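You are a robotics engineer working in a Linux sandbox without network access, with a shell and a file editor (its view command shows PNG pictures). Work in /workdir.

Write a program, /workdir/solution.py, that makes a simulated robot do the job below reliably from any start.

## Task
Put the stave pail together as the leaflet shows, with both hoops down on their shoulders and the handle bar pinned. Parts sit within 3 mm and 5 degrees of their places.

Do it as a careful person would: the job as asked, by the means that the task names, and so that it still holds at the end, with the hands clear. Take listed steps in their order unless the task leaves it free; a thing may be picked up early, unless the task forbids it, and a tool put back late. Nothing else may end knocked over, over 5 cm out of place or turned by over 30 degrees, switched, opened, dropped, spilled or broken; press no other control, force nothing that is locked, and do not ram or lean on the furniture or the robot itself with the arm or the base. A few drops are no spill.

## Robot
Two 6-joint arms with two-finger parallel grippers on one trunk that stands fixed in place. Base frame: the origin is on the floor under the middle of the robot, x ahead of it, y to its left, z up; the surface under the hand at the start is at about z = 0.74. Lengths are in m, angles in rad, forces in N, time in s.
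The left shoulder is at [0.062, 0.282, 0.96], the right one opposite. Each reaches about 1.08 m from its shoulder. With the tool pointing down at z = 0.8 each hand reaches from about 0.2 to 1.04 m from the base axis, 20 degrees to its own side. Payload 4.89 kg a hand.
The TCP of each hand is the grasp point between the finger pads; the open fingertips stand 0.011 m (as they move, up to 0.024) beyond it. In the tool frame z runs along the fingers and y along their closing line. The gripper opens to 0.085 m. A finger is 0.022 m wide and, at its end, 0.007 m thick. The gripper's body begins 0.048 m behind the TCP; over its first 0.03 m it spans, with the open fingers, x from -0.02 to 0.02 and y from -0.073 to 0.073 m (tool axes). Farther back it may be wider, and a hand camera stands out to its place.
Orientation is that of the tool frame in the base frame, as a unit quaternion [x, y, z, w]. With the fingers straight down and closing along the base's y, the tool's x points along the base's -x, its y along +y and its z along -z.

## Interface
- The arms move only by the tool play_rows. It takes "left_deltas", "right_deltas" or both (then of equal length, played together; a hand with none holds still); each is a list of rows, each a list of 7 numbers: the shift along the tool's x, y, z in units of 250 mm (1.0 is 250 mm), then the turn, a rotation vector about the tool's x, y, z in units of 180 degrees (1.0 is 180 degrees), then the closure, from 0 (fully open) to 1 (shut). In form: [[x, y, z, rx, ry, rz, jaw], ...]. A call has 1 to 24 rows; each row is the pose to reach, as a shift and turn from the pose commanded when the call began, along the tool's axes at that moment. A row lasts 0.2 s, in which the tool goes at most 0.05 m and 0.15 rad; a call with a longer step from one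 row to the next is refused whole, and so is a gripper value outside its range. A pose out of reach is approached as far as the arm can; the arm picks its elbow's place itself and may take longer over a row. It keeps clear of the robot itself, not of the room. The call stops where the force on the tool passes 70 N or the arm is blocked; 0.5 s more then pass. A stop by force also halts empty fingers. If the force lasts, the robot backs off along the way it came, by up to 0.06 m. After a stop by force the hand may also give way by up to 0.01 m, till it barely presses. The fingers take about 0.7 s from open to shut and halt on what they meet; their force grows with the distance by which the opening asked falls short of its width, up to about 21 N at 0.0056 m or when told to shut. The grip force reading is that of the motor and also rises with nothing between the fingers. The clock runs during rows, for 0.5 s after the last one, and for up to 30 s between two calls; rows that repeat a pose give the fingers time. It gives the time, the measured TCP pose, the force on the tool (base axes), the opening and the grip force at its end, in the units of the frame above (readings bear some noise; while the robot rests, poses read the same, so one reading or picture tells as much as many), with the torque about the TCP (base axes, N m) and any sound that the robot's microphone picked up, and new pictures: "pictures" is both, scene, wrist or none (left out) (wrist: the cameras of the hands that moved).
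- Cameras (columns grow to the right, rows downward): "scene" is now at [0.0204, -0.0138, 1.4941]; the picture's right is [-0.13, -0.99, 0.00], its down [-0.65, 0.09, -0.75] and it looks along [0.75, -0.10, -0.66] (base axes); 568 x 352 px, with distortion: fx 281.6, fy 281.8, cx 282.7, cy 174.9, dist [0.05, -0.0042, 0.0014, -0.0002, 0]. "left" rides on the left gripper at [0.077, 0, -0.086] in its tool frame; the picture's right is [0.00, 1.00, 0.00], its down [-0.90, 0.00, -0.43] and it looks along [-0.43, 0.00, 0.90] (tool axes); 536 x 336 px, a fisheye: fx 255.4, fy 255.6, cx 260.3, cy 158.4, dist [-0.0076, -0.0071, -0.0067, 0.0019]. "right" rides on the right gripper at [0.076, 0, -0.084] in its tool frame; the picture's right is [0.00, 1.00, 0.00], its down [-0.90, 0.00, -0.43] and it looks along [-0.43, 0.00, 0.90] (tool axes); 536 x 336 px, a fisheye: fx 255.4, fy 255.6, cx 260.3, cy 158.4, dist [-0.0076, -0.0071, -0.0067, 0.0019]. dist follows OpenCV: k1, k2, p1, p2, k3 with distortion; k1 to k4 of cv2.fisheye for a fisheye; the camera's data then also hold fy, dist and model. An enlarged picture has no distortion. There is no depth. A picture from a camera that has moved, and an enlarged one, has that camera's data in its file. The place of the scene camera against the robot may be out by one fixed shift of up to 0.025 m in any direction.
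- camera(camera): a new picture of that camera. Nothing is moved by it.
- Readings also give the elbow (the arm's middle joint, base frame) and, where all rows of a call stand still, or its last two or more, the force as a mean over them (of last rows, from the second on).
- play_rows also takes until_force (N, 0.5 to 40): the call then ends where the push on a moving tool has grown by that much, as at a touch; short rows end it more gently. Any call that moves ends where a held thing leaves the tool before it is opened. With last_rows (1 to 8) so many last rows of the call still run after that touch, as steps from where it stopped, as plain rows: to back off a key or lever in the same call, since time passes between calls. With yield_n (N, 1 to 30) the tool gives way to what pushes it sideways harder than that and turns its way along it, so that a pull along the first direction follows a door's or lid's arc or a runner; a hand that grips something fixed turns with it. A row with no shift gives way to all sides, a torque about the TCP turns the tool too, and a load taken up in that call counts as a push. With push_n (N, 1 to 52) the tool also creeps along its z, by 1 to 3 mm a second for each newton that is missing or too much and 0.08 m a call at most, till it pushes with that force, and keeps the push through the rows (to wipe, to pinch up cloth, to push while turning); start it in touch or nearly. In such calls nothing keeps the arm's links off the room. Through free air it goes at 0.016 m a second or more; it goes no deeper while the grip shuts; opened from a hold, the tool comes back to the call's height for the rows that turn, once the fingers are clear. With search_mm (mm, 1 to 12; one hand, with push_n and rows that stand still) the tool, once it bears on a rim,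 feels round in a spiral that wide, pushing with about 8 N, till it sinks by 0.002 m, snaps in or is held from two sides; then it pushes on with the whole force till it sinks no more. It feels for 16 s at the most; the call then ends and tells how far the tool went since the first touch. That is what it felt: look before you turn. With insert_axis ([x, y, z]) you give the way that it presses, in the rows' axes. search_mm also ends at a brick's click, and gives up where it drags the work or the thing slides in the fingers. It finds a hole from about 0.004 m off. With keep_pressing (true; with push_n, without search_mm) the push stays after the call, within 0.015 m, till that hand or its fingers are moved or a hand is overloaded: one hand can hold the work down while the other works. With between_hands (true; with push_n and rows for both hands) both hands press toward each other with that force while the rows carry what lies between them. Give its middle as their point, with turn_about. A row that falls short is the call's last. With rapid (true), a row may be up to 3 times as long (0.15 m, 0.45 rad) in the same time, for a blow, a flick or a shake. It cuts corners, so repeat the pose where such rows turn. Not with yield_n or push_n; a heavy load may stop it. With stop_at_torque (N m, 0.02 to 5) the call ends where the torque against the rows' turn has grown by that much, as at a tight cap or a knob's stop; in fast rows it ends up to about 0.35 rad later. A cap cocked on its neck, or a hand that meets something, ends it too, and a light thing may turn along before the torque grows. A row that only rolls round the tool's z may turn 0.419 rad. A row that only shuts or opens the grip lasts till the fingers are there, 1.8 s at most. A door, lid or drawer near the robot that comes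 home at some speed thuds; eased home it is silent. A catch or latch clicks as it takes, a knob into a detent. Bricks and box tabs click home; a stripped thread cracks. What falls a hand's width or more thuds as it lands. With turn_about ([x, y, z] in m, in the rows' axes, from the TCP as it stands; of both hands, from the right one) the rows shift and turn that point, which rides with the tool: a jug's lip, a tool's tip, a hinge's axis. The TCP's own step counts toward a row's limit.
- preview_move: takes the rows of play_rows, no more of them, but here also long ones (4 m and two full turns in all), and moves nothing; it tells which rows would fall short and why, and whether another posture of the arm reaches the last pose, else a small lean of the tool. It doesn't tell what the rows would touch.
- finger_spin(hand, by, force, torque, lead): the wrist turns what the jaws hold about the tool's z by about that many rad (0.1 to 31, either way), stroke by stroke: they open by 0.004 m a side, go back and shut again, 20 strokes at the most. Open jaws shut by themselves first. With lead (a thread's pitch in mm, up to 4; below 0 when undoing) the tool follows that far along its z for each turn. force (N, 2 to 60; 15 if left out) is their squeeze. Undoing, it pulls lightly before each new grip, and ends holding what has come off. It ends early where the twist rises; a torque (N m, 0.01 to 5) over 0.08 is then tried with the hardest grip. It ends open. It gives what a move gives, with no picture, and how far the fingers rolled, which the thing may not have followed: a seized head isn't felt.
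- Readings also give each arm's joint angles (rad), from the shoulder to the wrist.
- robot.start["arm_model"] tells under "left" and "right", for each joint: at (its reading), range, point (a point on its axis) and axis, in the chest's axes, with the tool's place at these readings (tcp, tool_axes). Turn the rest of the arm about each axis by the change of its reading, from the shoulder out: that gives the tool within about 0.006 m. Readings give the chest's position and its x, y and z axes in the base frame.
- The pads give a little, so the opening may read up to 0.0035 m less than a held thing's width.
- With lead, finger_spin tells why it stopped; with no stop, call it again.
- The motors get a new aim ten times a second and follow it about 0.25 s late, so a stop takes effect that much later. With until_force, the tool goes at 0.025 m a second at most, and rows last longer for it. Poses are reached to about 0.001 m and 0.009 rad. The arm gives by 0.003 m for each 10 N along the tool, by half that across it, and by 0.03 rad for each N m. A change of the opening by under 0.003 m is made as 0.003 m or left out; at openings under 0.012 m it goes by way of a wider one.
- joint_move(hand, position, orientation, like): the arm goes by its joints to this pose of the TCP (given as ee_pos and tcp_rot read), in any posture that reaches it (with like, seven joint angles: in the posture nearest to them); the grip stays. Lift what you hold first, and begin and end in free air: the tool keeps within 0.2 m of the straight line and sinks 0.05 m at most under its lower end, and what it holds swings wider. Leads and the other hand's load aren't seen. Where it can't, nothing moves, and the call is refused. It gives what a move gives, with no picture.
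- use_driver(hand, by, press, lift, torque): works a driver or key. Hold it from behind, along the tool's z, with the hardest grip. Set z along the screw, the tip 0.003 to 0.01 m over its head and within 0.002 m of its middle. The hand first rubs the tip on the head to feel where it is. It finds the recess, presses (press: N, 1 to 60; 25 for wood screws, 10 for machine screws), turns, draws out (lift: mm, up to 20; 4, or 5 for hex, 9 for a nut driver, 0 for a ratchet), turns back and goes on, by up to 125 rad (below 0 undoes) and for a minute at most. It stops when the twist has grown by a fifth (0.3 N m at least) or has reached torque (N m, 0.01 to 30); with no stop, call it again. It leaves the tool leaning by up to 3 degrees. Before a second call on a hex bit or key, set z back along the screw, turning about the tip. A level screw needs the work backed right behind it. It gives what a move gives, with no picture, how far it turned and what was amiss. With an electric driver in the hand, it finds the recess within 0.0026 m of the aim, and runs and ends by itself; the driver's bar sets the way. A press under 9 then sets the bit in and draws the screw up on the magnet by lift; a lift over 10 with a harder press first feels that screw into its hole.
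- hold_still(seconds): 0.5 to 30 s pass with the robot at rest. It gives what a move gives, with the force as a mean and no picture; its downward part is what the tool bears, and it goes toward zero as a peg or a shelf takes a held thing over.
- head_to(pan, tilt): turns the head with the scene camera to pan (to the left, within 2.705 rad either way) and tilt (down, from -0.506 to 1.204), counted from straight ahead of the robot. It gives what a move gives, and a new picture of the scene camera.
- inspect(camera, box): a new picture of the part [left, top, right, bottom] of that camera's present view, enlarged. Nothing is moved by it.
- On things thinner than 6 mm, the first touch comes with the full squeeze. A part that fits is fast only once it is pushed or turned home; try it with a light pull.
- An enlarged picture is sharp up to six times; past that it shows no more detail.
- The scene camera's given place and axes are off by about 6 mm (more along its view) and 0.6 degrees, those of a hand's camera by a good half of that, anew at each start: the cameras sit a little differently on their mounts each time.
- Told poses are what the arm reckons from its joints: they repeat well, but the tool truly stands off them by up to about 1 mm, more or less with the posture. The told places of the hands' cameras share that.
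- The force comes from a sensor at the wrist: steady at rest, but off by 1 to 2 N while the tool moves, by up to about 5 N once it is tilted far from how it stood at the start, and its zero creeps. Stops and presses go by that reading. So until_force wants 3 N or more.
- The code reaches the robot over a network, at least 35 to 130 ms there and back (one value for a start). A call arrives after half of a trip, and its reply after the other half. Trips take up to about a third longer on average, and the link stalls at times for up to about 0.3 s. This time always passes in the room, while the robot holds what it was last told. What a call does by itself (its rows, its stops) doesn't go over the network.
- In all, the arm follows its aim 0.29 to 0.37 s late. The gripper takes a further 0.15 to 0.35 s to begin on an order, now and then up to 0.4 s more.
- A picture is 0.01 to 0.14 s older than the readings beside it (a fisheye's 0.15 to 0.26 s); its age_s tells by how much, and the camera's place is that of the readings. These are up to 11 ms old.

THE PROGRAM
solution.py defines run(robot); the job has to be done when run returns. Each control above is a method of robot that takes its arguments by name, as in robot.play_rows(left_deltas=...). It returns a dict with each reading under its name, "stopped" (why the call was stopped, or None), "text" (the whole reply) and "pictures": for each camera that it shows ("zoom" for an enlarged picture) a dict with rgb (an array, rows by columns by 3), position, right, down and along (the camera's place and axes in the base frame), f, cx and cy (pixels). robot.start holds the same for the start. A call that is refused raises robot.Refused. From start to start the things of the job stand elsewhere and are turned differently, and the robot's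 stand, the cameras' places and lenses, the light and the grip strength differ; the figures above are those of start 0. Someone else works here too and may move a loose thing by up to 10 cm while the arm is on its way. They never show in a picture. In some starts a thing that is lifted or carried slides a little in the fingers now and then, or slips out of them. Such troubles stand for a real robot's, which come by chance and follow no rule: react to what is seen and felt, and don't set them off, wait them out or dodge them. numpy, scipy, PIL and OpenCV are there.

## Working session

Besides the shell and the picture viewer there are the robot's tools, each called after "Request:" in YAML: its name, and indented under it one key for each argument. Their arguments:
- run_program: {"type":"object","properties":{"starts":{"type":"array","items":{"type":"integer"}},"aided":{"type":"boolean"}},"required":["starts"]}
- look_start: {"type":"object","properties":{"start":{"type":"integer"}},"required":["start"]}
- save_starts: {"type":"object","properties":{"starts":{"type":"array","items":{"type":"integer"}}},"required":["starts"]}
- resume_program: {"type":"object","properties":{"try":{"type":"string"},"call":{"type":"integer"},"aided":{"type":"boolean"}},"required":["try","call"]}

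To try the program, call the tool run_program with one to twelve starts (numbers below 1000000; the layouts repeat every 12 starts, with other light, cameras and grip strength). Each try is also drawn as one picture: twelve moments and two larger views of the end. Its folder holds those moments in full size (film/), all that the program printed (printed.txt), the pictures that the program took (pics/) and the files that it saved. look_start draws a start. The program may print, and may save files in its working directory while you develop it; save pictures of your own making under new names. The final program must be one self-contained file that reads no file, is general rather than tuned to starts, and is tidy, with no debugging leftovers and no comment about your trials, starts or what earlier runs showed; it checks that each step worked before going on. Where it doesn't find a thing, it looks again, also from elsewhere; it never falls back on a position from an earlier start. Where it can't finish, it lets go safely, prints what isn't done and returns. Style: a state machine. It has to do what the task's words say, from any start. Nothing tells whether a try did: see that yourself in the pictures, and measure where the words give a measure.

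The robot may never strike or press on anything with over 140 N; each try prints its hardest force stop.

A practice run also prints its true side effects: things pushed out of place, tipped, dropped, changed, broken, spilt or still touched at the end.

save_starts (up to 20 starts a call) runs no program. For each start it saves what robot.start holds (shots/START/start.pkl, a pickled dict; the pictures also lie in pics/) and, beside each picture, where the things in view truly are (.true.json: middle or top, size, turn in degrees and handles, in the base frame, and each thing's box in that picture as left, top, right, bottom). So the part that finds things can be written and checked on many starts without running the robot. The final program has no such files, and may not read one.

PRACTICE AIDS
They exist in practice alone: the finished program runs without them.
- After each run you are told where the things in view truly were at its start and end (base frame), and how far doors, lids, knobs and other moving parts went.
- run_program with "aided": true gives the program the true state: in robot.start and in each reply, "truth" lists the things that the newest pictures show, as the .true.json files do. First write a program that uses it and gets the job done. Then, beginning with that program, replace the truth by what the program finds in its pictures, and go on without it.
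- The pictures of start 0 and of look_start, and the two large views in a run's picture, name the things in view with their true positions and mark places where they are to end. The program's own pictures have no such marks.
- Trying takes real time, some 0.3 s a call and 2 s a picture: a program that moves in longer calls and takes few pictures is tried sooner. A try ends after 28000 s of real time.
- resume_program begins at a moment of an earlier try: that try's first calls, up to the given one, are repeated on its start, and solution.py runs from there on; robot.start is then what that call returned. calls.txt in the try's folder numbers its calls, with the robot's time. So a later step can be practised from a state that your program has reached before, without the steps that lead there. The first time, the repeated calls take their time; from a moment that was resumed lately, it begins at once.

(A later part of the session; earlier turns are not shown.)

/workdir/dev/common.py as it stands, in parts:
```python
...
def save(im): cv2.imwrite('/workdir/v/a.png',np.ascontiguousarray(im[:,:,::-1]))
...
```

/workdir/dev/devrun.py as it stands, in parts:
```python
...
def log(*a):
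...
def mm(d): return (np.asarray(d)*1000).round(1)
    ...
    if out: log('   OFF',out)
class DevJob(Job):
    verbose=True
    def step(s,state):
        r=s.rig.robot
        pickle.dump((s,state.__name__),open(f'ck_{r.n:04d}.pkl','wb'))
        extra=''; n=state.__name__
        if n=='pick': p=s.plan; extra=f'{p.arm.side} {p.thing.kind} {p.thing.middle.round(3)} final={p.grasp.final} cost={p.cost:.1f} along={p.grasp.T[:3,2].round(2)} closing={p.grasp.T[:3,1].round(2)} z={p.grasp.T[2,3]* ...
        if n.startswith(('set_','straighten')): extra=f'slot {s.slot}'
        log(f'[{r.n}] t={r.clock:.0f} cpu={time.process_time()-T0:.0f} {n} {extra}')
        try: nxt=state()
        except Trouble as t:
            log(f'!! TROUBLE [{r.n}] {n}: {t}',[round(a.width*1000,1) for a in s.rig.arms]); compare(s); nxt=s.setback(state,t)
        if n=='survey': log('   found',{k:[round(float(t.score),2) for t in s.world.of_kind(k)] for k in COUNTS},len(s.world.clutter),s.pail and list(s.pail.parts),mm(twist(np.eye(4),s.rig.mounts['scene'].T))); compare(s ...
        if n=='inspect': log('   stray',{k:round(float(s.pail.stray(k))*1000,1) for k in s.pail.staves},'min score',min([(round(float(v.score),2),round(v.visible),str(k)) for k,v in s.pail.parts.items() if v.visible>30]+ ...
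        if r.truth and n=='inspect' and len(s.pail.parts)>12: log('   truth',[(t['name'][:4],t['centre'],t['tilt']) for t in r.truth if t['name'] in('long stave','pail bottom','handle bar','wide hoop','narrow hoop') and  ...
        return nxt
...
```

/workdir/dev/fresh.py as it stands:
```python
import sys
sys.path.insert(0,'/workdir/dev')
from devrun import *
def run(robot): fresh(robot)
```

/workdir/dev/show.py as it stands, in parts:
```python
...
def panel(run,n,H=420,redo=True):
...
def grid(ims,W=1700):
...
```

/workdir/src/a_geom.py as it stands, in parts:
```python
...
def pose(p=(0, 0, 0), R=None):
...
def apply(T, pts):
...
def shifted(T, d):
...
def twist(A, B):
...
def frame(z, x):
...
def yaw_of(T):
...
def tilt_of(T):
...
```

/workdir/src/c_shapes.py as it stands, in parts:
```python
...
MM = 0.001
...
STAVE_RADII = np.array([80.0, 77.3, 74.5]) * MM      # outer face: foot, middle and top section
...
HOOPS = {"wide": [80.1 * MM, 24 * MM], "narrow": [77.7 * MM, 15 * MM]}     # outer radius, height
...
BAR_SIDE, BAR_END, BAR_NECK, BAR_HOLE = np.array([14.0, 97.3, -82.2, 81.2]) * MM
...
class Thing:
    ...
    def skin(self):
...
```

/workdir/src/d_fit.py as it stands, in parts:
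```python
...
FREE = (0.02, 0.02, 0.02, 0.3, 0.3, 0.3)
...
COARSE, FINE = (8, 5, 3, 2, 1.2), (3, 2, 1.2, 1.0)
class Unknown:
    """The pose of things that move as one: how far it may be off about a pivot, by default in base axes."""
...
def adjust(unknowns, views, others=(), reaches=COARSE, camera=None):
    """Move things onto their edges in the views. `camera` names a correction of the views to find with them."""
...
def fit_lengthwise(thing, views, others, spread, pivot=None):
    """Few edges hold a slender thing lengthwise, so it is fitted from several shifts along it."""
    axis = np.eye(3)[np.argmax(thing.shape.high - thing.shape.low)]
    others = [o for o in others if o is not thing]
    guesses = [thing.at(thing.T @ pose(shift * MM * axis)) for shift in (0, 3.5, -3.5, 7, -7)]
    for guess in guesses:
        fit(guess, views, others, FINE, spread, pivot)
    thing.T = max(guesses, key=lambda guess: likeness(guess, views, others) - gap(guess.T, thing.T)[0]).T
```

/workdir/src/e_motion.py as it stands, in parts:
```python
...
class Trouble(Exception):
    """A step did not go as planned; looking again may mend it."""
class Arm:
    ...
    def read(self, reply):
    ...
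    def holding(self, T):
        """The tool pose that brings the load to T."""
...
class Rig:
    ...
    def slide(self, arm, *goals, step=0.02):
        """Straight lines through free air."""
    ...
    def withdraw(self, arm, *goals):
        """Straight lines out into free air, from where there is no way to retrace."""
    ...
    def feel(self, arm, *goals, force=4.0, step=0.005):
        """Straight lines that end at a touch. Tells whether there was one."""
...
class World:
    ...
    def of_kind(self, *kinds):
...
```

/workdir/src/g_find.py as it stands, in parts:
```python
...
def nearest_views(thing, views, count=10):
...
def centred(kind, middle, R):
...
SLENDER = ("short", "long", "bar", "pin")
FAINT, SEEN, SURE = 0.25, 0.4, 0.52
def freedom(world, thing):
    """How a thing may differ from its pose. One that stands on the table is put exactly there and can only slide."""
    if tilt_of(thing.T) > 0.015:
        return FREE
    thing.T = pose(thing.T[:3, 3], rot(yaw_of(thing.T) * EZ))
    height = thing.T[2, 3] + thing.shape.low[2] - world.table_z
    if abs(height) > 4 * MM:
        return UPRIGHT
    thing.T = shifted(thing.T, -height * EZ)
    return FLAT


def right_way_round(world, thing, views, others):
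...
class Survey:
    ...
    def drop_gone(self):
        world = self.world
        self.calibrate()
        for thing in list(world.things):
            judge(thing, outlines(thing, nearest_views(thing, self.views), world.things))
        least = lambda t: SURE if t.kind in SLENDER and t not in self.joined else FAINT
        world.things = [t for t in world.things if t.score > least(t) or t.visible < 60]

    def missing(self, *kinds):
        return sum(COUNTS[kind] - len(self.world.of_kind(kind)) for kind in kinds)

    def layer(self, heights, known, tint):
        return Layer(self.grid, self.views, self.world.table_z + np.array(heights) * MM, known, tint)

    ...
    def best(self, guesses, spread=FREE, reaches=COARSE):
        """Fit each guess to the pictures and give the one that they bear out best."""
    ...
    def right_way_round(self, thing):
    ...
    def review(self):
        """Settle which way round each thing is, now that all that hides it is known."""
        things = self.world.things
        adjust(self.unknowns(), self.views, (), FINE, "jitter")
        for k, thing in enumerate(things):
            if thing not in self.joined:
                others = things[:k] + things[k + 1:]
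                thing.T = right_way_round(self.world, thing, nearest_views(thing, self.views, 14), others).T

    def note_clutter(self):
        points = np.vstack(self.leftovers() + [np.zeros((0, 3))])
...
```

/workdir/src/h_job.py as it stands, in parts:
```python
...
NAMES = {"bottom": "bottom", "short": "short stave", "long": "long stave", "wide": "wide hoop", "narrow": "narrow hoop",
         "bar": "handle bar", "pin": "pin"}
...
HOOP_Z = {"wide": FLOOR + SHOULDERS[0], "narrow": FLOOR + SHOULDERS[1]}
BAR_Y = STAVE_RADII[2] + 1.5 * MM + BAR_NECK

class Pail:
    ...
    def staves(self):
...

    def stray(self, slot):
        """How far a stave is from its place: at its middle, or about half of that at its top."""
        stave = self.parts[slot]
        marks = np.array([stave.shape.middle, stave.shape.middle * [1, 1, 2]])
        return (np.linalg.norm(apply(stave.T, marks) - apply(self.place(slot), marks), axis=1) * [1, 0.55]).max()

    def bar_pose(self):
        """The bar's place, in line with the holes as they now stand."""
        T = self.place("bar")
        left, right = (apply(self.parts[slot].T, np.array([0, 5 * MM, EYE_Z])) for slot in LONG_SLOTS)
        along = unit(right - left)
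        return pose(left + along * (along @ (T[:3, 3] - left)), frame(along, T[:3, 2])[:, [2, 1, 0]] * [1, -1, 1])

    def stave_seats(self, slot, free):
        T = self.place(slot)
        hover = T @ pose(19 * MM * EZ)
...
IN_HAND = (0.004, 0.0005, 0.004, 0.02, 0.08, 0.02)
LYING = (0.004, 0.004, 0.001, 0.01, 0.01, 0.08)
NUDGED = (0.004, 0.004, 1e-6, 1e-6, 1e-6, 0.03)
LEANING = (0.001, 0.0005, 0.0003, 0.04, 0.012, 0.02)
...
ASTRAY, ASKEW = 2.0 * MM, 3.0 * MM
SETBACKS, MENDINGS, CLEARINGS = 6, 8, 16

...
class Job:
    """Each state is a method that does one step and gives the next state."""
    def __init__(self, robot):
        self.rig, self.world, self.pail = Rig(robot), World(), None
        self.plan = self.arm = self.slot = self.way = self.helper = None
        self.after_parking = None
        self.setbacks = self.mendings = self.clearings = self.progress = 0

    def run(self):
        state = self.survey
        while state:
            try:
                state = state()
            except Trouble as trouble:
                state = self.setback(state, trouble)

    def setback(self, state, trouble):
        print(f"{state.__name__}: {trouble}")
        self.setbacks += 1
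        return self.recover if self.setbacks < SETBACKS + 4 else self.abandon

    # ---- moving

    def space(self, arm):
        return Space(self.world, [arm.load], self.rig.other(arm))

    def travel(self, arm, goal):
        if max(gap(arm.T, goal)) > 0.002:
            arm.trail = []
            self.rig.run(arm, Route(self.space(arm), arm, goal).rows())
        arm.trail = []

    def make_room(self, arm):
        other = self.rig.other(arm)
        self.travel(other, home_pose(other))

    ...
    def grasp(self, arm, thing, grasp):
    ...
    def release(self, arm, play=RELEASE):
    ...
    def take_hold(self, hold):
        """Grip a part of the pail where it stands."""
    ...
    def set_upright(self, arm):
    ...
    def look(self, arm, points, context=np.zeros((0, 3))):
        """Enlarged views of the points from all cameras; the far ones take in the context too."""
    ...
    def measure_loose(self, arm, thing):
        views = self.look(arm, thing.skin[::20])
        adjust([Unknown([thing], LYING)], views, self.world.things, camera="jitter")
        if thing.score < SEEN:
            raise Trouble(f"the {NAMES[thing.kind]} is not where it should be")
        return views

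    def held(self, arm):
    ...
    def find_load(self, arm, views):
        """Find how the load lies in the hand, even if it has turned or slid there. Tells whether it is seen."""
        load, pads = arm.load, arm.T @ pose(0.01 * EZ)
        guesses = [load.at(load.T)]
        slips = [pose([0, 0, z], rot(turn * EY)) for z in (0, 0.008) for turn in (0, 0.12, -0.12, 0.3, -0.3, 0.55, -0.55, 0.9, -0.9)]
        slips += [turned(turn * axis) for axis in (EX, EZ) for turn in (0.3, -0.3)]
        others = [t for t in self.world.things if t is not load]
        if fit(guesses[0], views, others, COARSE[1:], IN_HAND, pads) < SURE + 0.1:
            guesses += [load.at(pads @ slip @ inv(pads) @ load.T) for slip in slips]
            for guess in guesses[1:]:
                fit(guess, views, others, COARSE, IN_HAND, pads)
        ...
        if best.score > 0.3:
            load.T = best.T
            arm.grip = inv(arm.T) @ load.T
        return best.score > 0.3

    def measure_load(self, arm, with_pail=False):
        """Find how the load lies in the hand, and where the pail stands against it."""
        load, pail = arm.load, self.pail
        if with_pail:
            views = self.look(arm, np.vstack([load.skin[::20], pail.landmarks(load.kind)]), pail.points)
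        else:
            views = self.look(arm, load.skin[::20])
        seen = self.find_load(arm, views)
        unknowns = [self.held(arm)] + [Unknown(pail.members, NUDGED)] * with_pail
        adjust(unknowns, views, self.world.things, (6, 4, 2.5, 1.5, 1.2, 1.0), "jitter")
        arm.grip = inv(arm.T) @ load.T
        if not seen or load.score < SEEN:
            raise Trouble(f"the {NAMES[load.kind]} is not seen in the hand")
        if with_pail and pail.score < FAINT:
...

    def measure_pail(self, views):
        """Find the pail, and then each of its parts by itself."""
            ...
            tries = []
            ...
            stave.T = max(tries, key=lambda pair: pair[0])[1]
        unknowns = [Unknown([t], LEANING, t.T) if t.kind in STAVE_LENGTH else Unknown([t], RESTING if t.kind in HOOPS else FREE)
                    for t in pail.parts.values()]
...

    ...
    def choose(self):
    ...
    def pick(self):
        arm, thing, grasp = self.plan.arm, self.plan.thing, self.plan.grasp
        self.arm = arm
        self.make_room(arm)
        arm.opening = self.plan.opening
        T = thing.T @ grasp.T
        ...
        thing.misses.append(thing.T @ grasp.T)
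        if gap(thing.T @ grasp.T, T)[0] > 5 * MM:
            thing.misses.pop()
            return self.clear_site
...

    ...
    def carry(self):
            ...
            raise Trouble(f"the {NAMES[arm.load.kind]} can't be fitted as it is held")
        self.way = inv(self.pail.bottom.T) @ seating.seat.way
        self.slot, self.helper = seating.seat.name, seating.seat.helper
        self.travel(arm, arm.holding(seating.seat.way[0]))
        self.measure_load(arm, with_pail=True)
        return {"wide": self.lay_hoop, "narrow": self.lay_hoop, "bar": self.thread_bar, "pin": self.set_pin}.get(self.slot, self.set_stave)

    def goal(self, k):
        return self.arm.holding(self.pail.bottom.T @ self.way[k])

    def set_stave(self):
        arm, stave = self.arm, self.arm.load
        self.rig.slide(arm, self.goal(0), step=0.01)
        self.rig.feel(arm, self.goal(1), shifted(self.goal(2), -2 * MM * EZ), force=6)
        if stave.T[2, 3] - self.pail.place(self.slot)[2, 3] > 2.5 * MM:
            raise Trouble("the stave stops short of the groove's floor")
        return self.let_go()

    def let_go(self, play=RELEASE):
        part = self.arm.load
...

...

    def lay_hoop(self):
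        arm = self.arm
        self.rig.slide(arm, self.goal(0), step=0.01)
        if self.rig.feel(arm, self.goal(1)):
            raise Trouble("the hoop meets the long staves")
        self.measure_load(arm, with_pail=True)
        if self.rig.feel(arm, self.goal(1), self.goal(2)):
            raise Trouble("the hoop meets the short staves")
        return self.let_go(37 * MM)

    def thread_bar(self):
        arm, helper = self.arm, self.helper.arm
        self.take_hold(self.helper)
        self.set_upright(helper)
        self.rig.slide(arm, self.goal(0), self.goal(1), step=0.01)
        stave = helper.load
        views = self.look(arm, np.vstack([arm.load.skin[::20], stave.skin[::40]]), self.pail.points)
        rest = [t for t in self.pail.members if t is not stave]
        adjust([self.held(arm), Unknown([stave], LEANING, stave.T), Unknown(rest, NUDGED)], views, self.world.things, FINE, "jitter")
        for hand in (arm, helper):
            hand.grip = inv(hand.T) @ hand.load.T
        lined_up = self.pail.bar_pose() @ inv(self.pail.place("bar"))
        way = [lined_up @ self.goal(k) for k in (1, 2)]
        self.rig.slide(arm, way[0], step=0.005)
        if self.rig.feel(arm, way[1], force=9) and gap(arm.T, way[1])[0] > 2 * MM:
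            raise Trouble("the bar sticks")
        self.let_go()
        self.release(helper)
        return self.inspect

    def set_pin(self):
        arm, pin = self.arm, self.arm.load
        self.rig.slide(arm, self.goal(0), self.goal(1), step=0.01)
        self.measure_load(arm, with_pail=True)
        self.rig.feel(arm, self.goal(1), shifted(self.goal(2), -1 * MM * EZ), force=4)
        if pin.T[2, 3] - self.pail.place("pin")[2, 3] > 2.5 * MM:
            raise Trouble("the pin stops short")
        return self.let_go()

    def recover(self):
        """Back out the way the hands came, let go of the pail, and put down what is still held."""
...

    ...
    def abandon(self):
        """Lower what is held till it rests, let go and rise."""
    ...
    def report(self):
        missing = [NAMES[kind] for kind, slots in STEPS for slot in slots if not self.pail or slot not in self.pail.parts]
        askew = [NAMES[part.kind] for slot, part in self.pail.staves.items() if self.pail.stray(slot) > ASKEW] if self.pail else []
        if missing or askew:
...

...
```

```bash
cd /workdir; cp -r src src_bak2; python - <<'E'
def sub(f,a,b):
    s=open(f).read(); assert s.count(a)==1,(f,a,s.count(a)); open(f,'w').write(s.replace(a,b))
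sub('src/d_fit.py',"for shift in (0, 3.5, -3.5, 7, -7)]","for shift in (0, 3, -3, 6, -6, 10, -10)]")
g='src/g_find.py'
sub(g,'''    """How a thing may differ from its pose. One that stands on the table is put exactly there and can only slide."""
    if tilt_of(thing.T) > 0.015:
        return FREE
    thing.T = pose(thing.T[:3, 3], rot(yaw_of(thing.T) * EZ))
    height = thing.T[2, 3] + thing.shape.low[2] - world.table_z
''','''    """How a thing may differ from its pose. One that rests on the table is put exactly there and can only slide."""
    if thing.kind == "pin" and abs(thing.T[2, 2]) < 0.15:
        level = frame(thing.T[:3, 2] * [1, 1, 0], EZ)
    elif tilt_of(thing.T) < 0.015:
        level = rot(yaw_of(thing.T) * EZ)
    else:
        return FREE
    thing.T = centred(thing.kind, thing.middle, level).T
    height = thing.skin[:, 2].min() - world.table_z
''')
sub(g,'''                thing.T = right_way_round(self.world, thing, nearest_views(thing, self.views, 14), others).T
''','''                thing.T = right_way_round(self.world, thing, nearest_views(thing, self.views, 14), others).T
                freedom(self.world, thing)
''')
h='src/h_job.py'
sub(h,"BAR_Y = STAVE_RADII[2] + 1.5 * MM + BAR_NECK","BAR_Y = STAVE_RADII[2] + 0.8 * MM + BAR_NECK")
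sub(h,'''    def stray(self, slot):
        """How far a stave is from its place: at its middle, or about half of that at its top."""
        stave = self.parts[slot]
        marks = np.array([stave.shape.middle, stave.shape.middle * [1, 1, 2]])
        return (np.linalg.norm(apply(stave.T, marks) - apply(self.place(slot), marks), axis=1) * [1, 0.55]).max()
''','''    def stray(self, slot):
        """How far a part is from its place: at its middle, or about half of that at a stave's top or a hoop's rim."""
        part, place = self.parts[slot], self.place(slot)
        middle = part.middle - apply(place, part.shape.middle)
        if part.kind in HOOPS:
            return max(abs(middle[2]), 0.55 * (abs(middle[2]) + HOOPS[slot][0] * min(tilt_of(part.T), math.pi - tilt_of(part.T))))
        top = middle + (part.T - place)[:3, 2] * part.shape.middle[2]
        return max(np.linalg.norm(middle), 0.55 * np.linalg.norm(top))

    @property
    def unknowns(self):
        """The pail may have been nudged as a whole, and the bar may have slid in it."""
        bar = [part for part in self.members if part.kind == "bar"]
        return [Unknown(group, NUDGED) for group in ([part for part in self.members if part not in bar], bar) if group]
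''')
sub(h,"SETBACKS, MENDINGS, CLEARINGS = 6, 8, 16","RETRIES, SETBACKS, MENDINGS, CLEARINGS, MOST_STATES = 5, 6, 8, 16, 700")
sub(h,"self.setbacks = self.mendings =","self.retries = self.setbacks = self.mendings =")
sub(h,'''        state = self.survey
        while state:
            try:
                state = state()
            except Trouble as trouble:
                state = self.setback(state, trouble)
''','''        state = self.survey
        for _ in range(MOST_STATES):
            try:
                state = state()
            except Trouble as trouble:
                state = self.setback(state, trouble)
            if not state:
                return
        self.abandon()
''')
sub(h,'''        return self.recover if self.setbacks < SETBACKS + 4 else self.abandon
''','''        return self.recover if self.setbacks < SETBACKS + 4 else self.abandon

    def retry(self, reason):
        """Back the load out the way it came, to line it up anew."""
        self.retries += 1
        if self.retries > RETRIES:
            raise Trouble(reason)
        print(f"Once more: {reason}")
        arm, other = self.arm, self.rig.other(self.arm)
        if arm.trail:
            self.rig.withdraw(arm, *arm.trail[::-1])
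        if other.load:
            self.release(other)
            self.make_room(arm)
        return self.carry
''')
sub(h,'''        views = self.look(arm, thing.skin[::20])
        adjust([Unknown([thing], LYING)], views, self.world.things, camera="jitter")
        if thing.score < SEEN:
            raise Trouble(f"the {NAMES[thing.kind]} is not where it should be")
        return views
''','''        world = self.world
        views, others = self.look(arm, thing.skin[::20]), [t for t in world.things if t is not thing]
        spread = np.minimum(LYING, freedom(world, thing))
        adjust([Unknown([thing], spread)], views, others, camera="jitter")
        other_way = right_way_round(world, thing, views, others)
        if gap(other_way.T, thing.T)[1] > 1:
            thing.T, thing.score = other_way.T, other_way.score
        if thing.score < SEEN:
            raise Trouble(f"the {NAMES[thing.kind]} is not where it should be")
        if thing.kind in SLENDER:
            fit_lengthwise(thing, views, others, spread)
''')
sub(h,'''            load.T = best.T
            arm.grip''','''            load.T = best.T
            if load.kind in SLENDER:
                fit_lengthwise(load, views, others, IN_HAND, pads)
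            arm.grip''')
sub(h,'''        unknowns = [self.held(arm)] + [Unknown(pail.members, NUDGED)] * with_pail
        adjust(unknowns, views, self.world.things, (6, 4, 2.5, 1.5, 1.2, 1.0), "jitter")
        arm.grip = inv(arm.T) @ load.T
''','''        if with_pail:
            adjust([Unknown(pail.members, NUDGED)], views, self.world.things, (6, 4, 2.5))
        adjust([self.held(arm)] + (pail.unknowns if with_pail else []), views, self.world.things, FINE, "jitter")
        arm.grip = inv(arm.T) @ load.T
''')
sub(h,'''    def measure_pail(self, views):''','''    def measure_bar(self):
        """Find the held bar, the stave that the other hand braces, and the rest of the pail."""
        arm, stave = self.arm, self.rig.other(self.arm).load
        views = self.look(arm, np.vstack([arm.load.skin[::20], stave.skin[::40]]), self.pail.points)
        if not self.find_load(arm, views):
            raise Trouble("the handle bar is not seen in the hand")
        rest = [t for t in self.pail.members if t is not stave]
        adjust([self.held(arm), Unknown([stave], LEANING, stave.T), Unknown(rest, NUDGED)], views, self.world.things, FINE, "jitter")
        for hand in self.rig.arms:
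            hand.grip = inv(hand.T) @ hand.load.T

    def is_down(self):
        """Whether the load is seen to have come down on its place."""
        load = self.arm.load
        self.measure_load(self.arm, with_pail=True)
        off = load.middle - apply(self.pail.place(self.slot), load.shape.middle)
        return off[2] < 2.5 * MM and np.linalg.norm(off) < 5 * MM

    def measure_pail(self, views):''')
sub(h,'''        unknowns = [Unknown([t], LEANING, t.T) if''','''        if "bar" in pail.parts:
            fit_lengthwise(pail.parts["bar"], views, things, FREE)
        unknowns = [Unknown([t], LEANING, t.T) if''')
sub(h,'''        if gap(thing.T @ grasp.T, T)[0] > 5 * MM:
''','''        if np.dot(gap(thing.T @ grasp.T, T), (1, 0.02)) > 6 * MM:
''')
sub(h,'''        self.arm = arm
        self.make_room(arm)
        arm.opening = self.plan.opening''','''        self.arm, self.retries = arm, 0
        self.make_room(arm)
        arm.opening = self.plan.opening''')
s=open(h).read()
a=s.index("        self.way = inv(self.pail.bottom.T) @ seating.seat.way"); b=s.index("    def let_go(")
s=s[:a]+'''        self.slot, self.helper = seating.seat.name, seating.seat.helper
        self.way = inv(self.pail.place(self.slot)) @ seating.seat.way
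        self.travel(arm, self.goal(0))
        self.measure_load(arm, with_pail=True)
        if np.dot(gap(arm.T, self.goal(0)), (1, 0.15)) > 8 * MM:
            return self.retry(f"the {NAMES[arm.load.kind]} has shifted in the hand")
        self.rig.slide(arm, self.goal(0), step=0.01)
        return {"wide": self.lay_hoop, "narrow": self.lay_hoop, "bar": self.thread_bar, "pin": self.set_pin}.get(self.slot, self.set_stave)

    def goal(self, k):
        return self.arm.holding(self.pail.place(self.slot) @ self.way[k])

    def set_stave(self):
        self.rig.feel(self.arm, self.goal(1), shifted(self.goal(2), -2 * MM * EZ), force=6)
        return self.let_go() if self.is_down() else self.retry("the stave is not down in the groove")

'''+s[b:]
a=s.index("    def lay_hoop("); b=s.index("    def recover(")
s=s[:a]+'''    def lay_hoop(self):
        arm = self.arm
        if self.rig.feel(arm, self.goal(1), force=5):
            return self.retry("the hoop meets the long staves")
        self.measure_load(arm, with_pail=True)
        if self.rig.feel(arm, self.goal(1), self.goal(2), force=5) and arm.T[2, 3] > self.goal(2)[2, 3] + 2 * MM:
            return self.retry("the hoop meets the short staves")
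        return self.let_go(37 * MM)

    def thread_bar(self):
        arm = self.arm
        self.take_hold(self.helper)
        self.set_upright(self.helper.arm)
        self.rig.slide(arm, self.goal(1), step=0.01)
        self.measure_bar()
        start, end = (self.pail.bar_pose() @ self.way[k] for k in (1, 2))
        self.rig.slide(arm, arm.holding(start), step=0.005)
        if self.rig.feel(arm, arm.holding(end @ pose(-7 * MM * EX)), force=9 + 2 * self.retries):
            return self.retry("the handle bar sticks")
        return self.seat_bar

    def seat_bar(self):
        """Push the bar on till its head bears on the braced stave."""
        arm, helper, bar = self.arm, self.rig.other(self.arm), self.arm.load
        for force in (6, 12):
            self.rig.feel(arm, shifted(arm.T, 0.013 * bar.T[:3, 0]), force=force, step=1.2 * MM)
            self.measure_bar()
            if (inv(self.pail.place("bar")) @ bar.T)[0, 3] > -1.5 * MM:
                self.let_go()
                self.set_upright(helper)
                self.release(helper)
                return self.inspect
        return self.retry("the handle bar stops short")

    def set_pin(self):
        arm = self.arm
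        self.rig.slide(arm, self.goal(1), step=0.01)
        self.measure_load(arm, with_pail=True)
        self.rig.slide(arm, self.goal(1), step=0.005)
        self.rig.feel(arm, shifted(self.goal(2), -1 * MM * EZ), force=5 + self.retries, step=0.003)
        return self.let_go() if self.is_down() else self.retry("the pin is not down in its hole")

'''+s[b:]
s=s.replace('''for slot, part in self.pail.staves.items() if self.pail.stray(slot) > ASKEW]''','''for slot, part in self.pail.parts.items() if self.pail.stray(slot) > ASKEW]''')
open(h,'w').write(s)
d='dev/devrun.py'
sub(d,"for k in s.pail.staves},'min","for k in s.pail.parts},'min")
sub(d,'''class DevJob(Job):
    verbose=True
''','''class DevJob(Job):
    verbose=True
    def retry(s,reason):
        log(f'!! retry [{s.rig.robot.n}] {reason}', s.arm.load and mm(twist(s.pail.place(s.slot),s.arm.load.T))); return Job.retry(s,reason)
    def is_down(s):
        r=Job.is_down(s); log('   down',r,mm(twist(s.pail.place(s.slot),s.arm.load.T))); return r
''')
E
cd dev; OMP_NUM_THREADS=1 python - <<'E'
from show import *
for run,n in (('027_start17',475),('027_start20',744)):
    job,name=pickle.load(open(f'/workdir/runs/{run}/ck_{n:04d}.pkl','rb')); pin=job.world.of_kind('pin')[0]
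    print(freedom(job.world,pin),pin.T.round(3)[:3]); print(job.choose().__name__, job.plan.cost,{k:round(job.pail.stray(k)*1000,1) for k in job.pail.parts})
E
```

```text
(0.02, 0.02, 1e-06, 1e-06, 1e-06, 0.3) [[ 0.    -0.639  0.77   0.423]
 [ 0.    -0.77  -0.639  0.17 ]
 [ 1.     0.    -0.     0.747]]
pick 0.965684639303785 {0: np.float64(0.7), 6: np.float64(1.5), 7: np.float64(1.4), 11: np.float64(0.7), 10: np.float64(0.7), 9: np.float64(0.9), 8: np.float64(1.3), 1: np.float64(0.4), 5: np.float64(0.8), 2: np.float64(0.1), 3: np.float64(0.8), 4: np.float64(1.9), 'wide': np.float64(0.3), 'narrow': np.float64(1.1), 'bar': np.float64(1.0)}
(0.02, 0.02, 1e-06, 1e-06, 1e-06, 0.3) [[ 0.    -0.089  0.996  0.563]
 [ 0.    -0.996 -0.089 -0.203]
 [ 1.     0.    -0.     0.747]]
pick 0.941318297902687 {0: np.float64(1.2), 6: np.float64(0.6), 7: np.float64(1.0), 8: np.float64(1.8), 9: np.float64(0.7), 10: np.float64(0.4), 11: np.float64(0.3), 1: np.float64(0.7), 2: np.float64(0.6), 3: np.float64(0.8), 4: np.float64(0.8), 5: np.float64(0.6), 'wide': np.float64(0.5), 'narrow': np.float64(0.3), 'bar': np.float64(2.2)}
```

```bash
cd /workdir; cp dev/fresh.py solution.py
```

```text
(no output)
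```

Request:
run_program:
  starts: [24,25,28,30]
  aided: true

```text
start 24: the program ran to its end; ended at 2228 s after 1445 calls; force stops 0; side effects: none; picture: runs/030_start24/film.png
truly, at the start (base frame, m): pail bottom middle [0.66, 0.02, 0.754], turned -90.0 degrees; short stave middle [0.796, -0.153, 0.753], turned 1.0 degrees; short stave middle [0.624, -0.158, 0.8], turned -65.0 degrees; short stave middle [0.722, -0.298, 0.809], turned -59.0 degrees; long stave middle [0.845, -0.19, 0.746], turned -171.0 degrees; short stave middle [0.884, -0.072, 0.79], turned -71.0 degrees; short stave middle [0.808, -0.384, 0.8], turned 139.0 degrees; short stave middle [0.818, 0.128, 0.8], turned -122.0 degrees; short stave middle [0.823, 0.213, 0.8], turned 32.0 degrees; short stave middle [0.471, 0.234, 0.8], turned 58.0 degrees; long stave middle [0.793, 0.071, 0.829], turned 26.0 degrees; short stave middle [0.541, -0.077, 0.8], turned -48.0 degrees; short stave middle [0.75, 0.393, 0.8], turned -50.0 degrees; wide hoop middle [0.553, 0.364, 0.752], turned 100.0 degrees; narrow hoop middle [0.545, -0.332, 0.747], turned 112.0 degrees; handle bar middle [0.535, 0.163, 0.747], turned 5.0 degrees
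truly, at the end (base frame, m): pail bottom middle [0.66, 0.02, 0.754], turned -90.0 degrees; short stave middle [0.598, -0.017, 0.814], turned -60.0 degrees; short stave middle [0.624, -0.043, 0.814], turned -30.0 degrees; short stave middle [0.697, -0.043, 0.814], turned 30.0 degrees; long stave middle [0.66, 0.093, 0.843], turned 180.0 degrees; short stave middle [0.859, -0.025, 0.748], turned 3.0 degrees; short stave middle [0.722, 0.057, 0.814], turned 120.0 degrees; short stave middle [0.695, 0.083, 0.814], turned 150.0 degrees; short stave middle [0.625, 0.082, 0.814], turned -150.0 degrees; short stave middle [0.598, 0.055, 0.814], turned -120.0 degrees; long stave middle [0.66, -0.052, 0.843], turned 0.0 degrees; short stave middle [0.722, -0.016, 0.814], turned 60.0 degrees; short stave middle [0.732, 0.02, 0.814], turned 90.0 degrees; wide hoop middle [0.553, 0.364, 0.752], turned 100.0 degrees; narrow hoop middle [0.545, -0.332, 0.747], turned 112.0 degrees; handle bar middle [0.535, 0.163, 0.747], turned 5.0 degrees
Once more: the stave is not down in the groove
Once more: the short stave has shifted in the hand
Once more: the stave is not down in the groove
Once more: the short stave has shifted in the hand
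Once more: the stave is not down in the groove
Once more: the stave is not down in the groove
Once more: the stave is not down in the groove
Once more: the short stave has shifted in the hand
Once more: the stave is not down in the groove
Once more: the short stave has shifted in the hand
Once more: the stave is not down in the groove
Once more: the short stave has shifted in the hand
Once more: the stave is not down in the groove
Once more: the short stave has shifted in the hand
Once more: the stave is not down in the groove
Once more: the short stave has shifted in the hand
Once more: the stave is not down in the groove
Once more: the short stave has shifted in the hand
Once more: the stave is not down in the groove
carry: the short stave has shifted in the hand
Once more: the stave is not down in the groove
Once more: the short stave has shifted in the hand
Once more: the stave is not down in the groove
Once more: the short stave has shifted in the hand
Once more: the stave is not down in the groove
carry: the short stave has shifted in the hand
Once more: the stave is not down in the groove
Once more: the short stave has shifted in the hand
Once more: the stave is not down in the groove
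Once more: the short stave has shifted in the hand
Once more: the stave is not down in the groove
carry: the short stave has shifted in the hand
Once more: the stave is not down in the groove
Once more: the short stave has shifted in the hand
Once more: the stave is not down in the groove
Once more: the stave is not down in the groove
Once more: the short stave has shifted in the hand
set_stave: the stave is not down in the groove
Once more: the stave is not down in the groove
Once more: the short stave has shifted in the hand
choose: no short stave can be reached
choose: no short stave can be reached
choose: no short stave can be reached
choose: no short stave can be reached
choose: no short stave can be reached
choose: no short stave can be reached
choose: no short stave can be reached
Not done. Not fitted: short stave, wide hoop, narrow hoop, handle bar, pin. Askew: none.

start 25: the program ran to its end; ended at 1974 s after 1096 calls; force stops 0; side effects: none; picture: runs/030_start25/film.png
truly, at the start (base frame, m): pail bottom middle [0.835, 0.038, 0.754], turned -87.0 degrees; short stave middle [0.98, -0.344, 0.8], turned 7.0 degrees; short stave middle [0.786, -0.147, 0.8], turned 152.0 degrees; short stave middle [0.705, 0.041, 0.8], turned -84.0 degrees; long stave middle [0.719, -0.133, 0.829], turned 22.0 degrees; short stave middle [0.588, 0.105, 0.8], turned -80.0 degrees; short stave middle [1.043, -0.244, 0.8], turned 80.0 degrees; short stave middle [0.957, 0.424, 0.8], turned -86.0 degrees; short stave middle [0.699, 0.123, 0.8], turned -156.0 degrees; short stave middle [0.886, 0.413, 0.8], turned -33.0 degrees; long stave middle [0.764, 0.195, 0.761], turned 116.0 degrees; short stave middle [0.968, -0.105, 0.8], turned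 -128.0 degrees; short stave middle [0.696, -0.055, 0.8], turned 150.0 degrees; wide hoop middle [0.656, 0.303, 0.752], turned 79.0 degrees; narrow hoop middle [0.673, -0.284, 0.747], turned 178.0 degrees; handle bar middle [0.639, 0.071, 0.747], turned -91.0 degrees
truly, at the end (base frame, m): pail bottom middle [0.845, 0.005, 0.754], turned -88.0 degrees; short stave middle [0.91, -0.027, 0.814], turned 63.0 degrees; short stave middle [0.906, 0.044, 0.814], turned 123.0 degrees; short stave middle [0.695, 0.44, 0.8], turned -5.0 degrees; long stave middle [0.849, -0.067, 0.843], turned 1.0 degrees; short stave middle [0.877, 0.07, 0.814], turned 153.0 degrees; short stave middle [1.043, -0.244, 0.8], turned 80.0 degrees; short stave middle [0.957, 0.424, 0.8], turned -86.0 degrees; short stave middle [0.845, 0.499, 0.8], turned 175.0 degrees; short stave middle [0.733, 0.541, 0.747], turned 162.0 degrees; long stave middle [0.84, 0.078, 0.843], turned -177.0 degrees; short stave middle [0.968, -0.105, 0.8], turned -128.0 degrees; short stave middle [0.785, 0.409, 0.8], turned 175.0 degrees; wide hoop middle [0.656, 0.303, 0.752], turned 79.0 degrees; narrow hoop middle [0.673, -0.284, 0.747], turned 178.0 degrees; handle bar middle [0.639, 0.071, 0.747], turned -91.0 degrees
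draw_bottom: the pail is not where it should be
Once more: the stave is not down in the groove
Once more: the long stave has shifted in the hand
Once more: the stave is not down in the groove
Once more: the short stave has shifted in the hand
Once more: the stave is not down in the groove
carry: the short stave can't be fitted as it is held
Once more: the stave is not down in the groove
Once more: the short stave has shifted in the hand
Once more: the stave is not down in the groove
Once more: the short stave has shifted in the hand
Once more: the stave is not down in the groove
carry: the short stave has shifted in the hand
Once more: the stave is not down in the groove
carry: the short stave can't be fitted as it is held
Once more: the short stave has shifted in the hand
carry: the short stave can't be fitted as it is held
park: stopped in row 24 (left hand): the held thing left the tool; the commanded pose is now the measured one
choose: no short stave can be reached
choose: no short stave can be reached
choose: no short stave can be reached
choose: no short stave can be reached
choose: no short stave can be reached
choose: no short stave can be reached
Not done. Not fitted: short stave, short stave, short stave, short stave, short stave, short stave, short stave, wide hoop, narrow hoop, handle bar, pin. Askew: none.

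start 28: the program ran to its end; ended at 1273 s after 844 calls; force stops 0; side effects: none; picture: runs/030_start28/film.png
truly, at the start (base frame, m): pail bottom middle [0.752, -0.015, 0.754], turned -99.0 degrees; short stave middle [0.886, 0.071, 0.8], turned 12.0 degrees; short stave middle [0.898, -0.009, 0.8], turned -165.0 degrees; short stave middle [0.923, -0.306, 0.8], turned -24.0 degrees; long stave middle [0.738, -0.265, 0.755], turned 177.0 degrees; short stave middle [0.901, -0.156, 0.8], turned 131.0 degrees; short stave middle [0.795, -0.42, 0.8], turned -52.0 degrees; short stave middle [0.66, 0.108, 0.8], turned 4.0 degrees; short stave middle [0.918, -0.105, 0.8], turned 1.0 degrees; short stave middle [0.752, 0.321, 0.8], turned -87.0 degrees; long stave middle [0.804, 0.348, 0.75], turned 15.0 degrees; short stave middle [0.82, 0.175, 0.809], turned 173.0 degrees; short stave middle [0.979, 0.252, 0.8], turned -46.0 degrees; wide hoop middle [0.613, 0.263, 0.752], turned -49.0 degrees; narrow hoop middle [0.641, -0.29, 0.747], turned -90.0 degrees; handle bar middle [0.573, -0.003, 0.747], turned -73.0 degrees
truly, at the end (base frame, m): pail bottom middle [0.752, -0.015, 0.754], turned -99.0 degrees; short stave middle [0.697, 0.029, 0.814], turned -129.0 degrees; short stave middle [0.726, 0.051, 0.814], turned -158.0 degrees; short stave middle [0.82, 0.011, 0.814], turned 111.0 degrees; long stave middle [0.764, 0.056, 0.843], turned 171.0 degrees; short stave middle [0.809, -0.06, 0.814], turned 50.0 degrees; short stave middle [0.823, -0.026, 0.814], turned 80.0 degrees; short stave middle [0.779, -0.082, 0.814], turned 21.0 degrees; short stave middle [0.682, -0.005, 0.814], turned -99.0 degrees; short stave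 middle [0.686, -0.042, 0.814], turned -69.0 degrees; long stave middle [0.742, -0.086, 0.843], turned -10.0 degrees; short stave middle [0.798, 0.04, 0.814], turned 141.0 degrees; short stave middle [0.708, -0.071, 0.814], turned -39.0 degrees; wide hoop middle [0.754, -0.015, 0.808], turned -101.0 degrees; narrow hoop middle [0.754, -0.015, 0.849], turned -53.0 degrees; handle bar middle [0.752, -0.021, 0.909], turned -99.0 degrees
Once more: the long stave has shifted in the hand
Once more: the stave is not down in the groove
Once more: the short stave has shifted in the hand
Once more: the stave is not down in the groove
Once more: the stave is not down in the groove
Once more: the short stave has shifted in the hand
inspect: a short stave is not in its place
carry: the handle bar can't be fitted as it is held
Once more: the pin has shifted in the hand
The pail is together.

start 30: the program ran to its end; ended at 2689 s after 1583 calls; force stops 0; side effects: none; picture: runs/030_start30/film.png
truly, at the start (base frame, m): pail bottom middle [0.661, 0.043, 0.754], turned 12.0 degrees; short stave middle [0.708, -0.373, 0.8], turned -156.0 degrees; short stave middle [0.885, -0.063, 0.8], turned -127.0 degrees; short stave middle [0.824, -0.367, 0.8], turned 101.0 degrees; long stave middle [0.616, -0.343, 0.753], turned 175.0 degrees; short stave middle [0.761, -0.049, 0.759], turned 11.0 degrees; short stave middle [0.701, -0.091, 0.8], turned 5.0 degrees; short stave middle [0.857, 0.052, 0.8], turned -157.0 degrees; short stave middle [0.783, 0.056, 0.756], turned 174.0 degrees; short stave middle [0.877, 0.294, 0.8], turned 86.0 degrees; long stave middle [0.797, 0.141, 0.757], turned 105.0 degrees; short stave middle [0.819, 0.441, 0.8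], turned 80.0 degrees; short stave middle [0.812, 0.032, 0.747], turned -11.0 degrees; wide hoop middle [0.586, 0.341, 0.752], turned 30.0 degrees; narrow hoop middle [0.571, -0.214, 0.747], turned -176.0 degrees; handle bar middle [0.51, 0.078, 0.747], turned 100.0 degrees
truly, at the end (base frame, m): pail bottom middle [0.661, 0.043, 0.754], turned 12.0 degrees; short stave middle [0.683, 0.112, 0.814], turned 162.0 degrees; short stave middle [0.926, 0.027, 0.748], turned 3.0 degrees; short stave middle [0.73, 0.021, 0.814], turned 72.0 degrees; long stave middle [0.647, 0.114, 0.843], turned -168.0 degrees; short stave middle [0.639, -0.026, 0.814], turned -18.0 degrees; short stave middle [0.708, -0.011, 0.814], turned 41.0 degrees; short stave middle [0.714, 0.091, 0.814], turned 133.0 degrees; short stave middle [0.608, -0.006, 0.814], turned -47.0 degrees; short stave middle [0.614, 0.097, 0.814], turned -138.0 degrees; long stave middle [0.676, -0.028, 0.843], turned 12.0 degrees; short stave middle [0.731, 0.058, 0.814], turned 102.0 degrees; short stave middle [0.592, 0.064, 0.814], turned -108.0 degrees; wide hoop middle [0.586, 0.341, 0.752], turned 30.0 degrees; narrow hoop middle [0.571, -0.214, 0.747], turned -176.0 degrees; handle bar middle [0.51, 0.078, 0.747], turned 100.0 degrees
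pick: the fingers did not close on the long stave
Once more: the short stave has shifted in the hand
Once more: the stave is not down in the groove
Once more: the short stave has shifted in the hand
Once more: the short stave has shifted in the hand
Once more: the stave is not down in the groove
Once more: the short stave has shifted in the hand
Once more: the short stave has shifted in the hand
Once more: the stave is not down in the groove
set_stave: the stave is not down in the groove
set_stave: the short stave is not seen in the hand
Once more: the stave is not down in the groove
Once more: the short stave has shifted in the hand
carry: the short stave can't be fitted as it is held
Once more: the stave is not down in the groove
Once more: the short stave has shifted in the hand
Once more: the stave is not down in the groove
Once more: the short stave has shifted in the hand
carry: stopped in row 5 (right hand): the held thing left the tool; the commanded pose is now the measured one
Once more: the short stave has shifted in the hand
pick: the fingers did not close on the short stave
pick: the fingers did not close on the short stave
choose: no short stave can be reached
choose: no short stave can be reached
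choose: no short stave can be reached
choose: no short stave can be reached
choose: no short stave can be reached
choose: no short stave can be reached
choose: no short stave can be reached
Not done. Not fitted: short stave, wide hoop, narrow hoop, handle bar, pin. Askew: none.
```

```bash
cd /workdir; dev/sm 030 14 230
```

```text
== 030_start24 181 states; last: END 2228.3
   OFF [('short', [0.796, -0.153, 0.753], 90, 5)]
   OFF [('short', [0.796, -0.153, 0.753], 90, 5)]
   OFF [('short', [0.796, -0.153, 0.753], 90, 5), ('short', [0.859, -0.025, 0.748], 90, 67)]
!! retry [173] the stave is not down in the groove [ 0.4 -0.2  6.2  7.1 13.4 21.1]
!! retry [178] the short stave has shifted in the hand [-16.7  -2.3  20.7  -3.5 -16.5 242.6]
!! retry [187] the stave is not down in the groove [ 0.2  0.   4.3  4.1  9.8 16. ]
!! retry [192] the short stave has shifted in the hand [-16.5  -2.1  22.8   2.2 -15.2 241.2]
!! retry [201] the stave is not down in the groove [ 0.  -0.2  5.1  2.7  4.8 12.1]
   OFF [('short', [0.796, -0.153, 0.753], 90, 5), ('short', [0.859, -0.025, 0.748], 90, 67)]
!! retry [237] the stave is not down in the groove [ -0.5   0.1   3.1  -1.2   0.8 -14.2]
!! retry [247] the stave is not down in the groove [  1.1   0.4   8.3  10.9 -28.3 -13. ]
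!! retry [252] the short stave has shifted in the hand [  14.9   -3.1   18.9   -4.9   35.1 -246. ]
!! retry [261] the stave is not down in the groove [  2.    0.8   7.3  13.7 -39.2 -18.4]
!! retry [266] the short stave has shifted in the hand [  12.9   -2.7   20.2   -6.2   43.4 -258.5]
== 030_start25 170 states; last: END 1974.2
   OFF [('short', [1.043, -0.244, 0.8], 0, 120)]
!! TROUBLE [65] draw_bottom: the pail is not where it should be [11.1, 85.1]
   OFF [('bottom', [0.893, 0.016, 0.754], 0, 62), ('short', [1.043, -0.244, 0.8], 0, 120)]
   OFF [('short', [1.043, -0.244, 0.8], 0, 120)]
   OFF [('short', [1.043, -0.244, 0.8], 0, 120)]
!! retry [137] the stave is not down in the groove [ 0.6  0.9 16.1  4.3 -0.8 -0.1]
   OFF [('short', [1.043, -0.244, 0.8], 0, 120)]
!! retry [182] the long stave has shifted in the hand [-2.1  0.5 31.5 -0.  35.4 -3.2]
   OFF [('short', [1.043, -0.244, 0.8], 0, 120)]
!! retry [218] the stave is not down in the groove [  1.1   2.2  -5.7  19.5 -10.5 -23.1]
!! retry [223] the short stave has shifted in the hand [ -2.2  23.1  29.8 -16.6  10.3  22.3]
!! retry [232] the stave is not down in the groove [  1.5   2.4  -5.6  28.8 -14.6 -15.6]
!! TROUBLE [233] carry: the short stave can't be fitted as it is held [10.4, 50.3]
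   OFF [('short', [1.043, -0.244, 0.8], 0, 120), ('short', [0.888, 0.092, 0.841], 1, 4)]
== 030_start28 118 states; last: END 1272.9
!! retry [82] the long stave has shifted in the hand [  3.5  -0.1  31.8  -2.5  -1.4 -32.5]
!! retry [388] the stave is not down in the groove [-0.8  2.5  3.6 31.7 21.1  8.7]
!! retry [393] the short stave has shifted in the hand [  0.9  23.   22.3 -27.7 -22.9 -11.4]
!! retry [402] the stave is not down in the groove [-1.   2.5  2.7 28.9 19.1  8.2]
!! retry [412] the stave is not down in the groove [-1.3  2.7 -5.4 21.7 16.1  4.7]
!! retry [417] the short stave has shifted in the hand [  1.1  22.3  30.9 -25.2 -18.6  -8.7]
   OFF [('short', [0.82, 0.012, 0.814], 0, 3)]
!! TROUBLE [551] inspect: a short stave is not in its place [19.2, 19.2]
!! TROUBLE [700] carry: the handle bar can't be fitted as it is held [30.0, 40.0]
!! retry [823] the pin has shifted in the hand [   -0.8     1.3    48.2    44.2    39.8 -1576.8]
== 030_start30 165 states; last: END 2689.3
   OFF [('short', [0.812, 0.032, 0.747], 93, 8)]
   OFF [('short', [0.812, 0.032, 0.747], 93, 8)]
!! TROUBLE [132] pick: the fingers did not close on the long stave [59.2, 51.2]
   OFF [('long', [0.794, 0.148, 0.759], 90, 7), ('short', [0.812, 0.032, 0.747], 93, 8)]
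!! retry [254] the short stave has shifted in the hand [-21.9  -3.1  25.   -7.7  46.5 246.8]
!! retry [263] the stave is not down in the groove [-1.5  0.5  3.2 13.9 26.1 19. ]
!! retry [268] the short stave has shifted in the hand [-14.2  -2.5  24.1  -8.7 -29.4 259.3]
!! retry [298] the short stave has shifted in the hand [  18.7   -0.5   26.1    0.6  -58.9 -250.2]
!! retry [307] the stave is not down in the groove [  1.    0.5   3.1  10.3 -26.  -13.6]
!! retry [312] the short stave has shifted in the hand [  14.    -3.8   24.9  -28.4  -42.9 -268.7]
!! retry [316] the short stave has shifted in the hand [  17.7   -2.1   26.7    6.5   31.  -249.5]
!! retry [325] the stave is not down in the groove [-1.2  0.1  2.6  7.6 52.   0.3]
!! retry [335] the stave is not down in the groove [ 0.2 -0.4 12.6 -0.7 -7.4 -2.9]
!! TROUBLE [335] set_stave: the stave is not down in the groove [27.5, 10.2]
```

```bash
cd /workdir; sed -n '/^\[16[0-9]\]/,/^\[21[0-9]\]/p' runs/030_start24/log.txt | cut -c1-190 | head -42; cd dev; OMP_NUM_THREADS=1 python - <<'E'
from show import *
save(grid([panel('030_start24',n,440) for n in (168,173)],1900))
E
```

```text
[163] t=249 cpu=69 carry 
   adj 168 3 views bottom [ 0.1 -0.3  0.   0.   0.   0.5] s=0.74 v=472
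   adj 168 3 views short [-0.9 -0.1  0.1 -2.6  1.6 -0.3] s=0.78 v=128 | bottom [ 0.1  0.6 -0.  -0.   0.   2. ] s=0.79 v=472
[169] t=259 cpu=69 set_stave slot 7
   adj 173 3 views bottom [ 0.  -0.8  0.   0.  -0.  -3.3] s=0.71 v=468
   adj 173 3 views short [ 0.1 -0.1  0.2  5.9 -8.1 -6.2] s=0.67 v=52 | bottom [ 0.2 -0.1 -0.   0.  -0.   2.8] s=0.74 v=468
   down False [ 0.4 -0.2  6.2  7.1 13.4 21.1]
!! retry [173] the stave is not down in the groove [ 0.4 -0.2  6.2  7.1 13.4 21.1]
[174] t=267 cpu=70 carry 
   adj 178 3 views bottom [-0.4  0.1  0.   0.  -0.  -2.2] s=0.75 v=468
   adj 178 3 views short [-0.9 -0.1  0.4 -2.9  2.8  3.9] s=0.72 v=138 | bottom [ 0.1  0.5 -0.  -0.   0.   2.1] s=0.78 v=466
!! retry [178] the short stave has shifted in the hand [-16.7  -2.3  20.7  -3.5 -16.5 242.6]
[178] t=268 cpu=70 carry 
   adj 182 3 views bottom [-0.  -0.6 -0.   0.   0.  -1.5] s=0.74 v=468
   adj 182 3 views short [-1.  -0.1  0.4 -2.7  3.3  1.5] s=0.74 v=142 | bottom [-0.   0.6 -0.  -0.   0.   1.2] s=0.78 v=467
[183] t=272 cpu=71 set_stave slot 7
   stop 184 stopped in row 15 (right hand): touch; the commanded pose now lies on the row's line, as f r [-0.1  0.3  1. ] [ 0.7013 -0.0363  0.8714]
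   adj 187 3 views bottom [ 0.3 -0.6  0.   0.   0.  -0.7] s=0.71 v=471
   adj 187 3 views short [-0.6 -0.   0.4  2.4 -3.9 -5.2] s=0.67 v=55 | bottom [ 0.1  0.4 -0.   0.   0.   1.8] s=0.81 v=470
   down False [ 0.2  0.   4.3  4.1  9.8 16. ]
!! retry [187] the stave is not down in the groove [ 0.2  0.   4.3  4.1  9.8 16. ]
[188] t=280 cpu=71 carry 
   adj 192 3 views bottom [-0.3 -0.4 -0.   0.  -0.  -4.4] s=0.73 v=466
   adj 192 3 views short [-0.9 -0.1  0.3 -0.8  1.7  3.3] s=0.74 v=144 | bottom [ 0.1  0.5 -0.  -0.   0.   3.4] s=0.79 v=466
!! retry [192] the short stave has shifted in the hand [-16.5  -2.1  22.8   2.2 -15.2 241.2]
[192] t=282 cpu=72 carry 
   adj 196 3 views bottom [-0.2 -0.5  0.   0.  -0.  -1.8] s=0.74 v=464
   adj 196 3 views short [-0.9 -0.1  0.3 -2.7  1.1 -0.6] s=0.72 v=144 | bottom [ 0.   0.6 -0.  -0.   0.   2.2] s=0.78 v=466
[197] t=285 cpu=72 set_stave slot 7
   stop 198 stopped in row 15 (right hand): touch; the commanded pose now lies on the row's line, as f r [-0.4  0.4  1.1] [ 0.7012 -0.0361  0.8715]
   adj 201 3 views bottom [ 0.  -0.6  0.   0.  -0.  -2. ] s=0.72 v=473
   adj 201 3 views short [-0.8  0.   0.   1.  -0.5 -3.1] s=0.62 v=55 | bottom [ 0.2  0.3 -0.   0.  -0.   2.2] s=0.81 v=470
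   down False [ 0.  -0.2  5.1  2.7  4.8 12.1]
!! retry [201] the stave is not down in the groove [ 0.  -0.2  5.1  2.7  4.8 12.1]
[202] t=294 cpu=73 carry 
   adj 206 3 views bottom [-0.1 -0.4 -0.   0.  -0.  -3.4] s=0.72 v=464
   adj 206 3 views short [-0.9 -0.1  0.4 -0.3  1.8  4.9] s=0.73 v=136 | bottom [ 0.   0.4 -0.   0.  -0.   2.1] s=0.79 v=464
[207] t=297 cpu=73 set_stave slot 7
   adj 211 3 views bottom [ 0.  -0.4  0.   0.   0.   0.8] s=0.72 v=470
   adj 211 3 views short [ 0.  -0.1  0.3  1.9 -4.1 -3.8] s=0.68 v=56 | bottom [ 0.  -0.1 -0.   0.   0.   0.5] s=0.73 v=472
   down True [ 1.1  0.1 -2.8  0.2 -1.  22. ]
[213] t=305 cpu=74 inspect 
```

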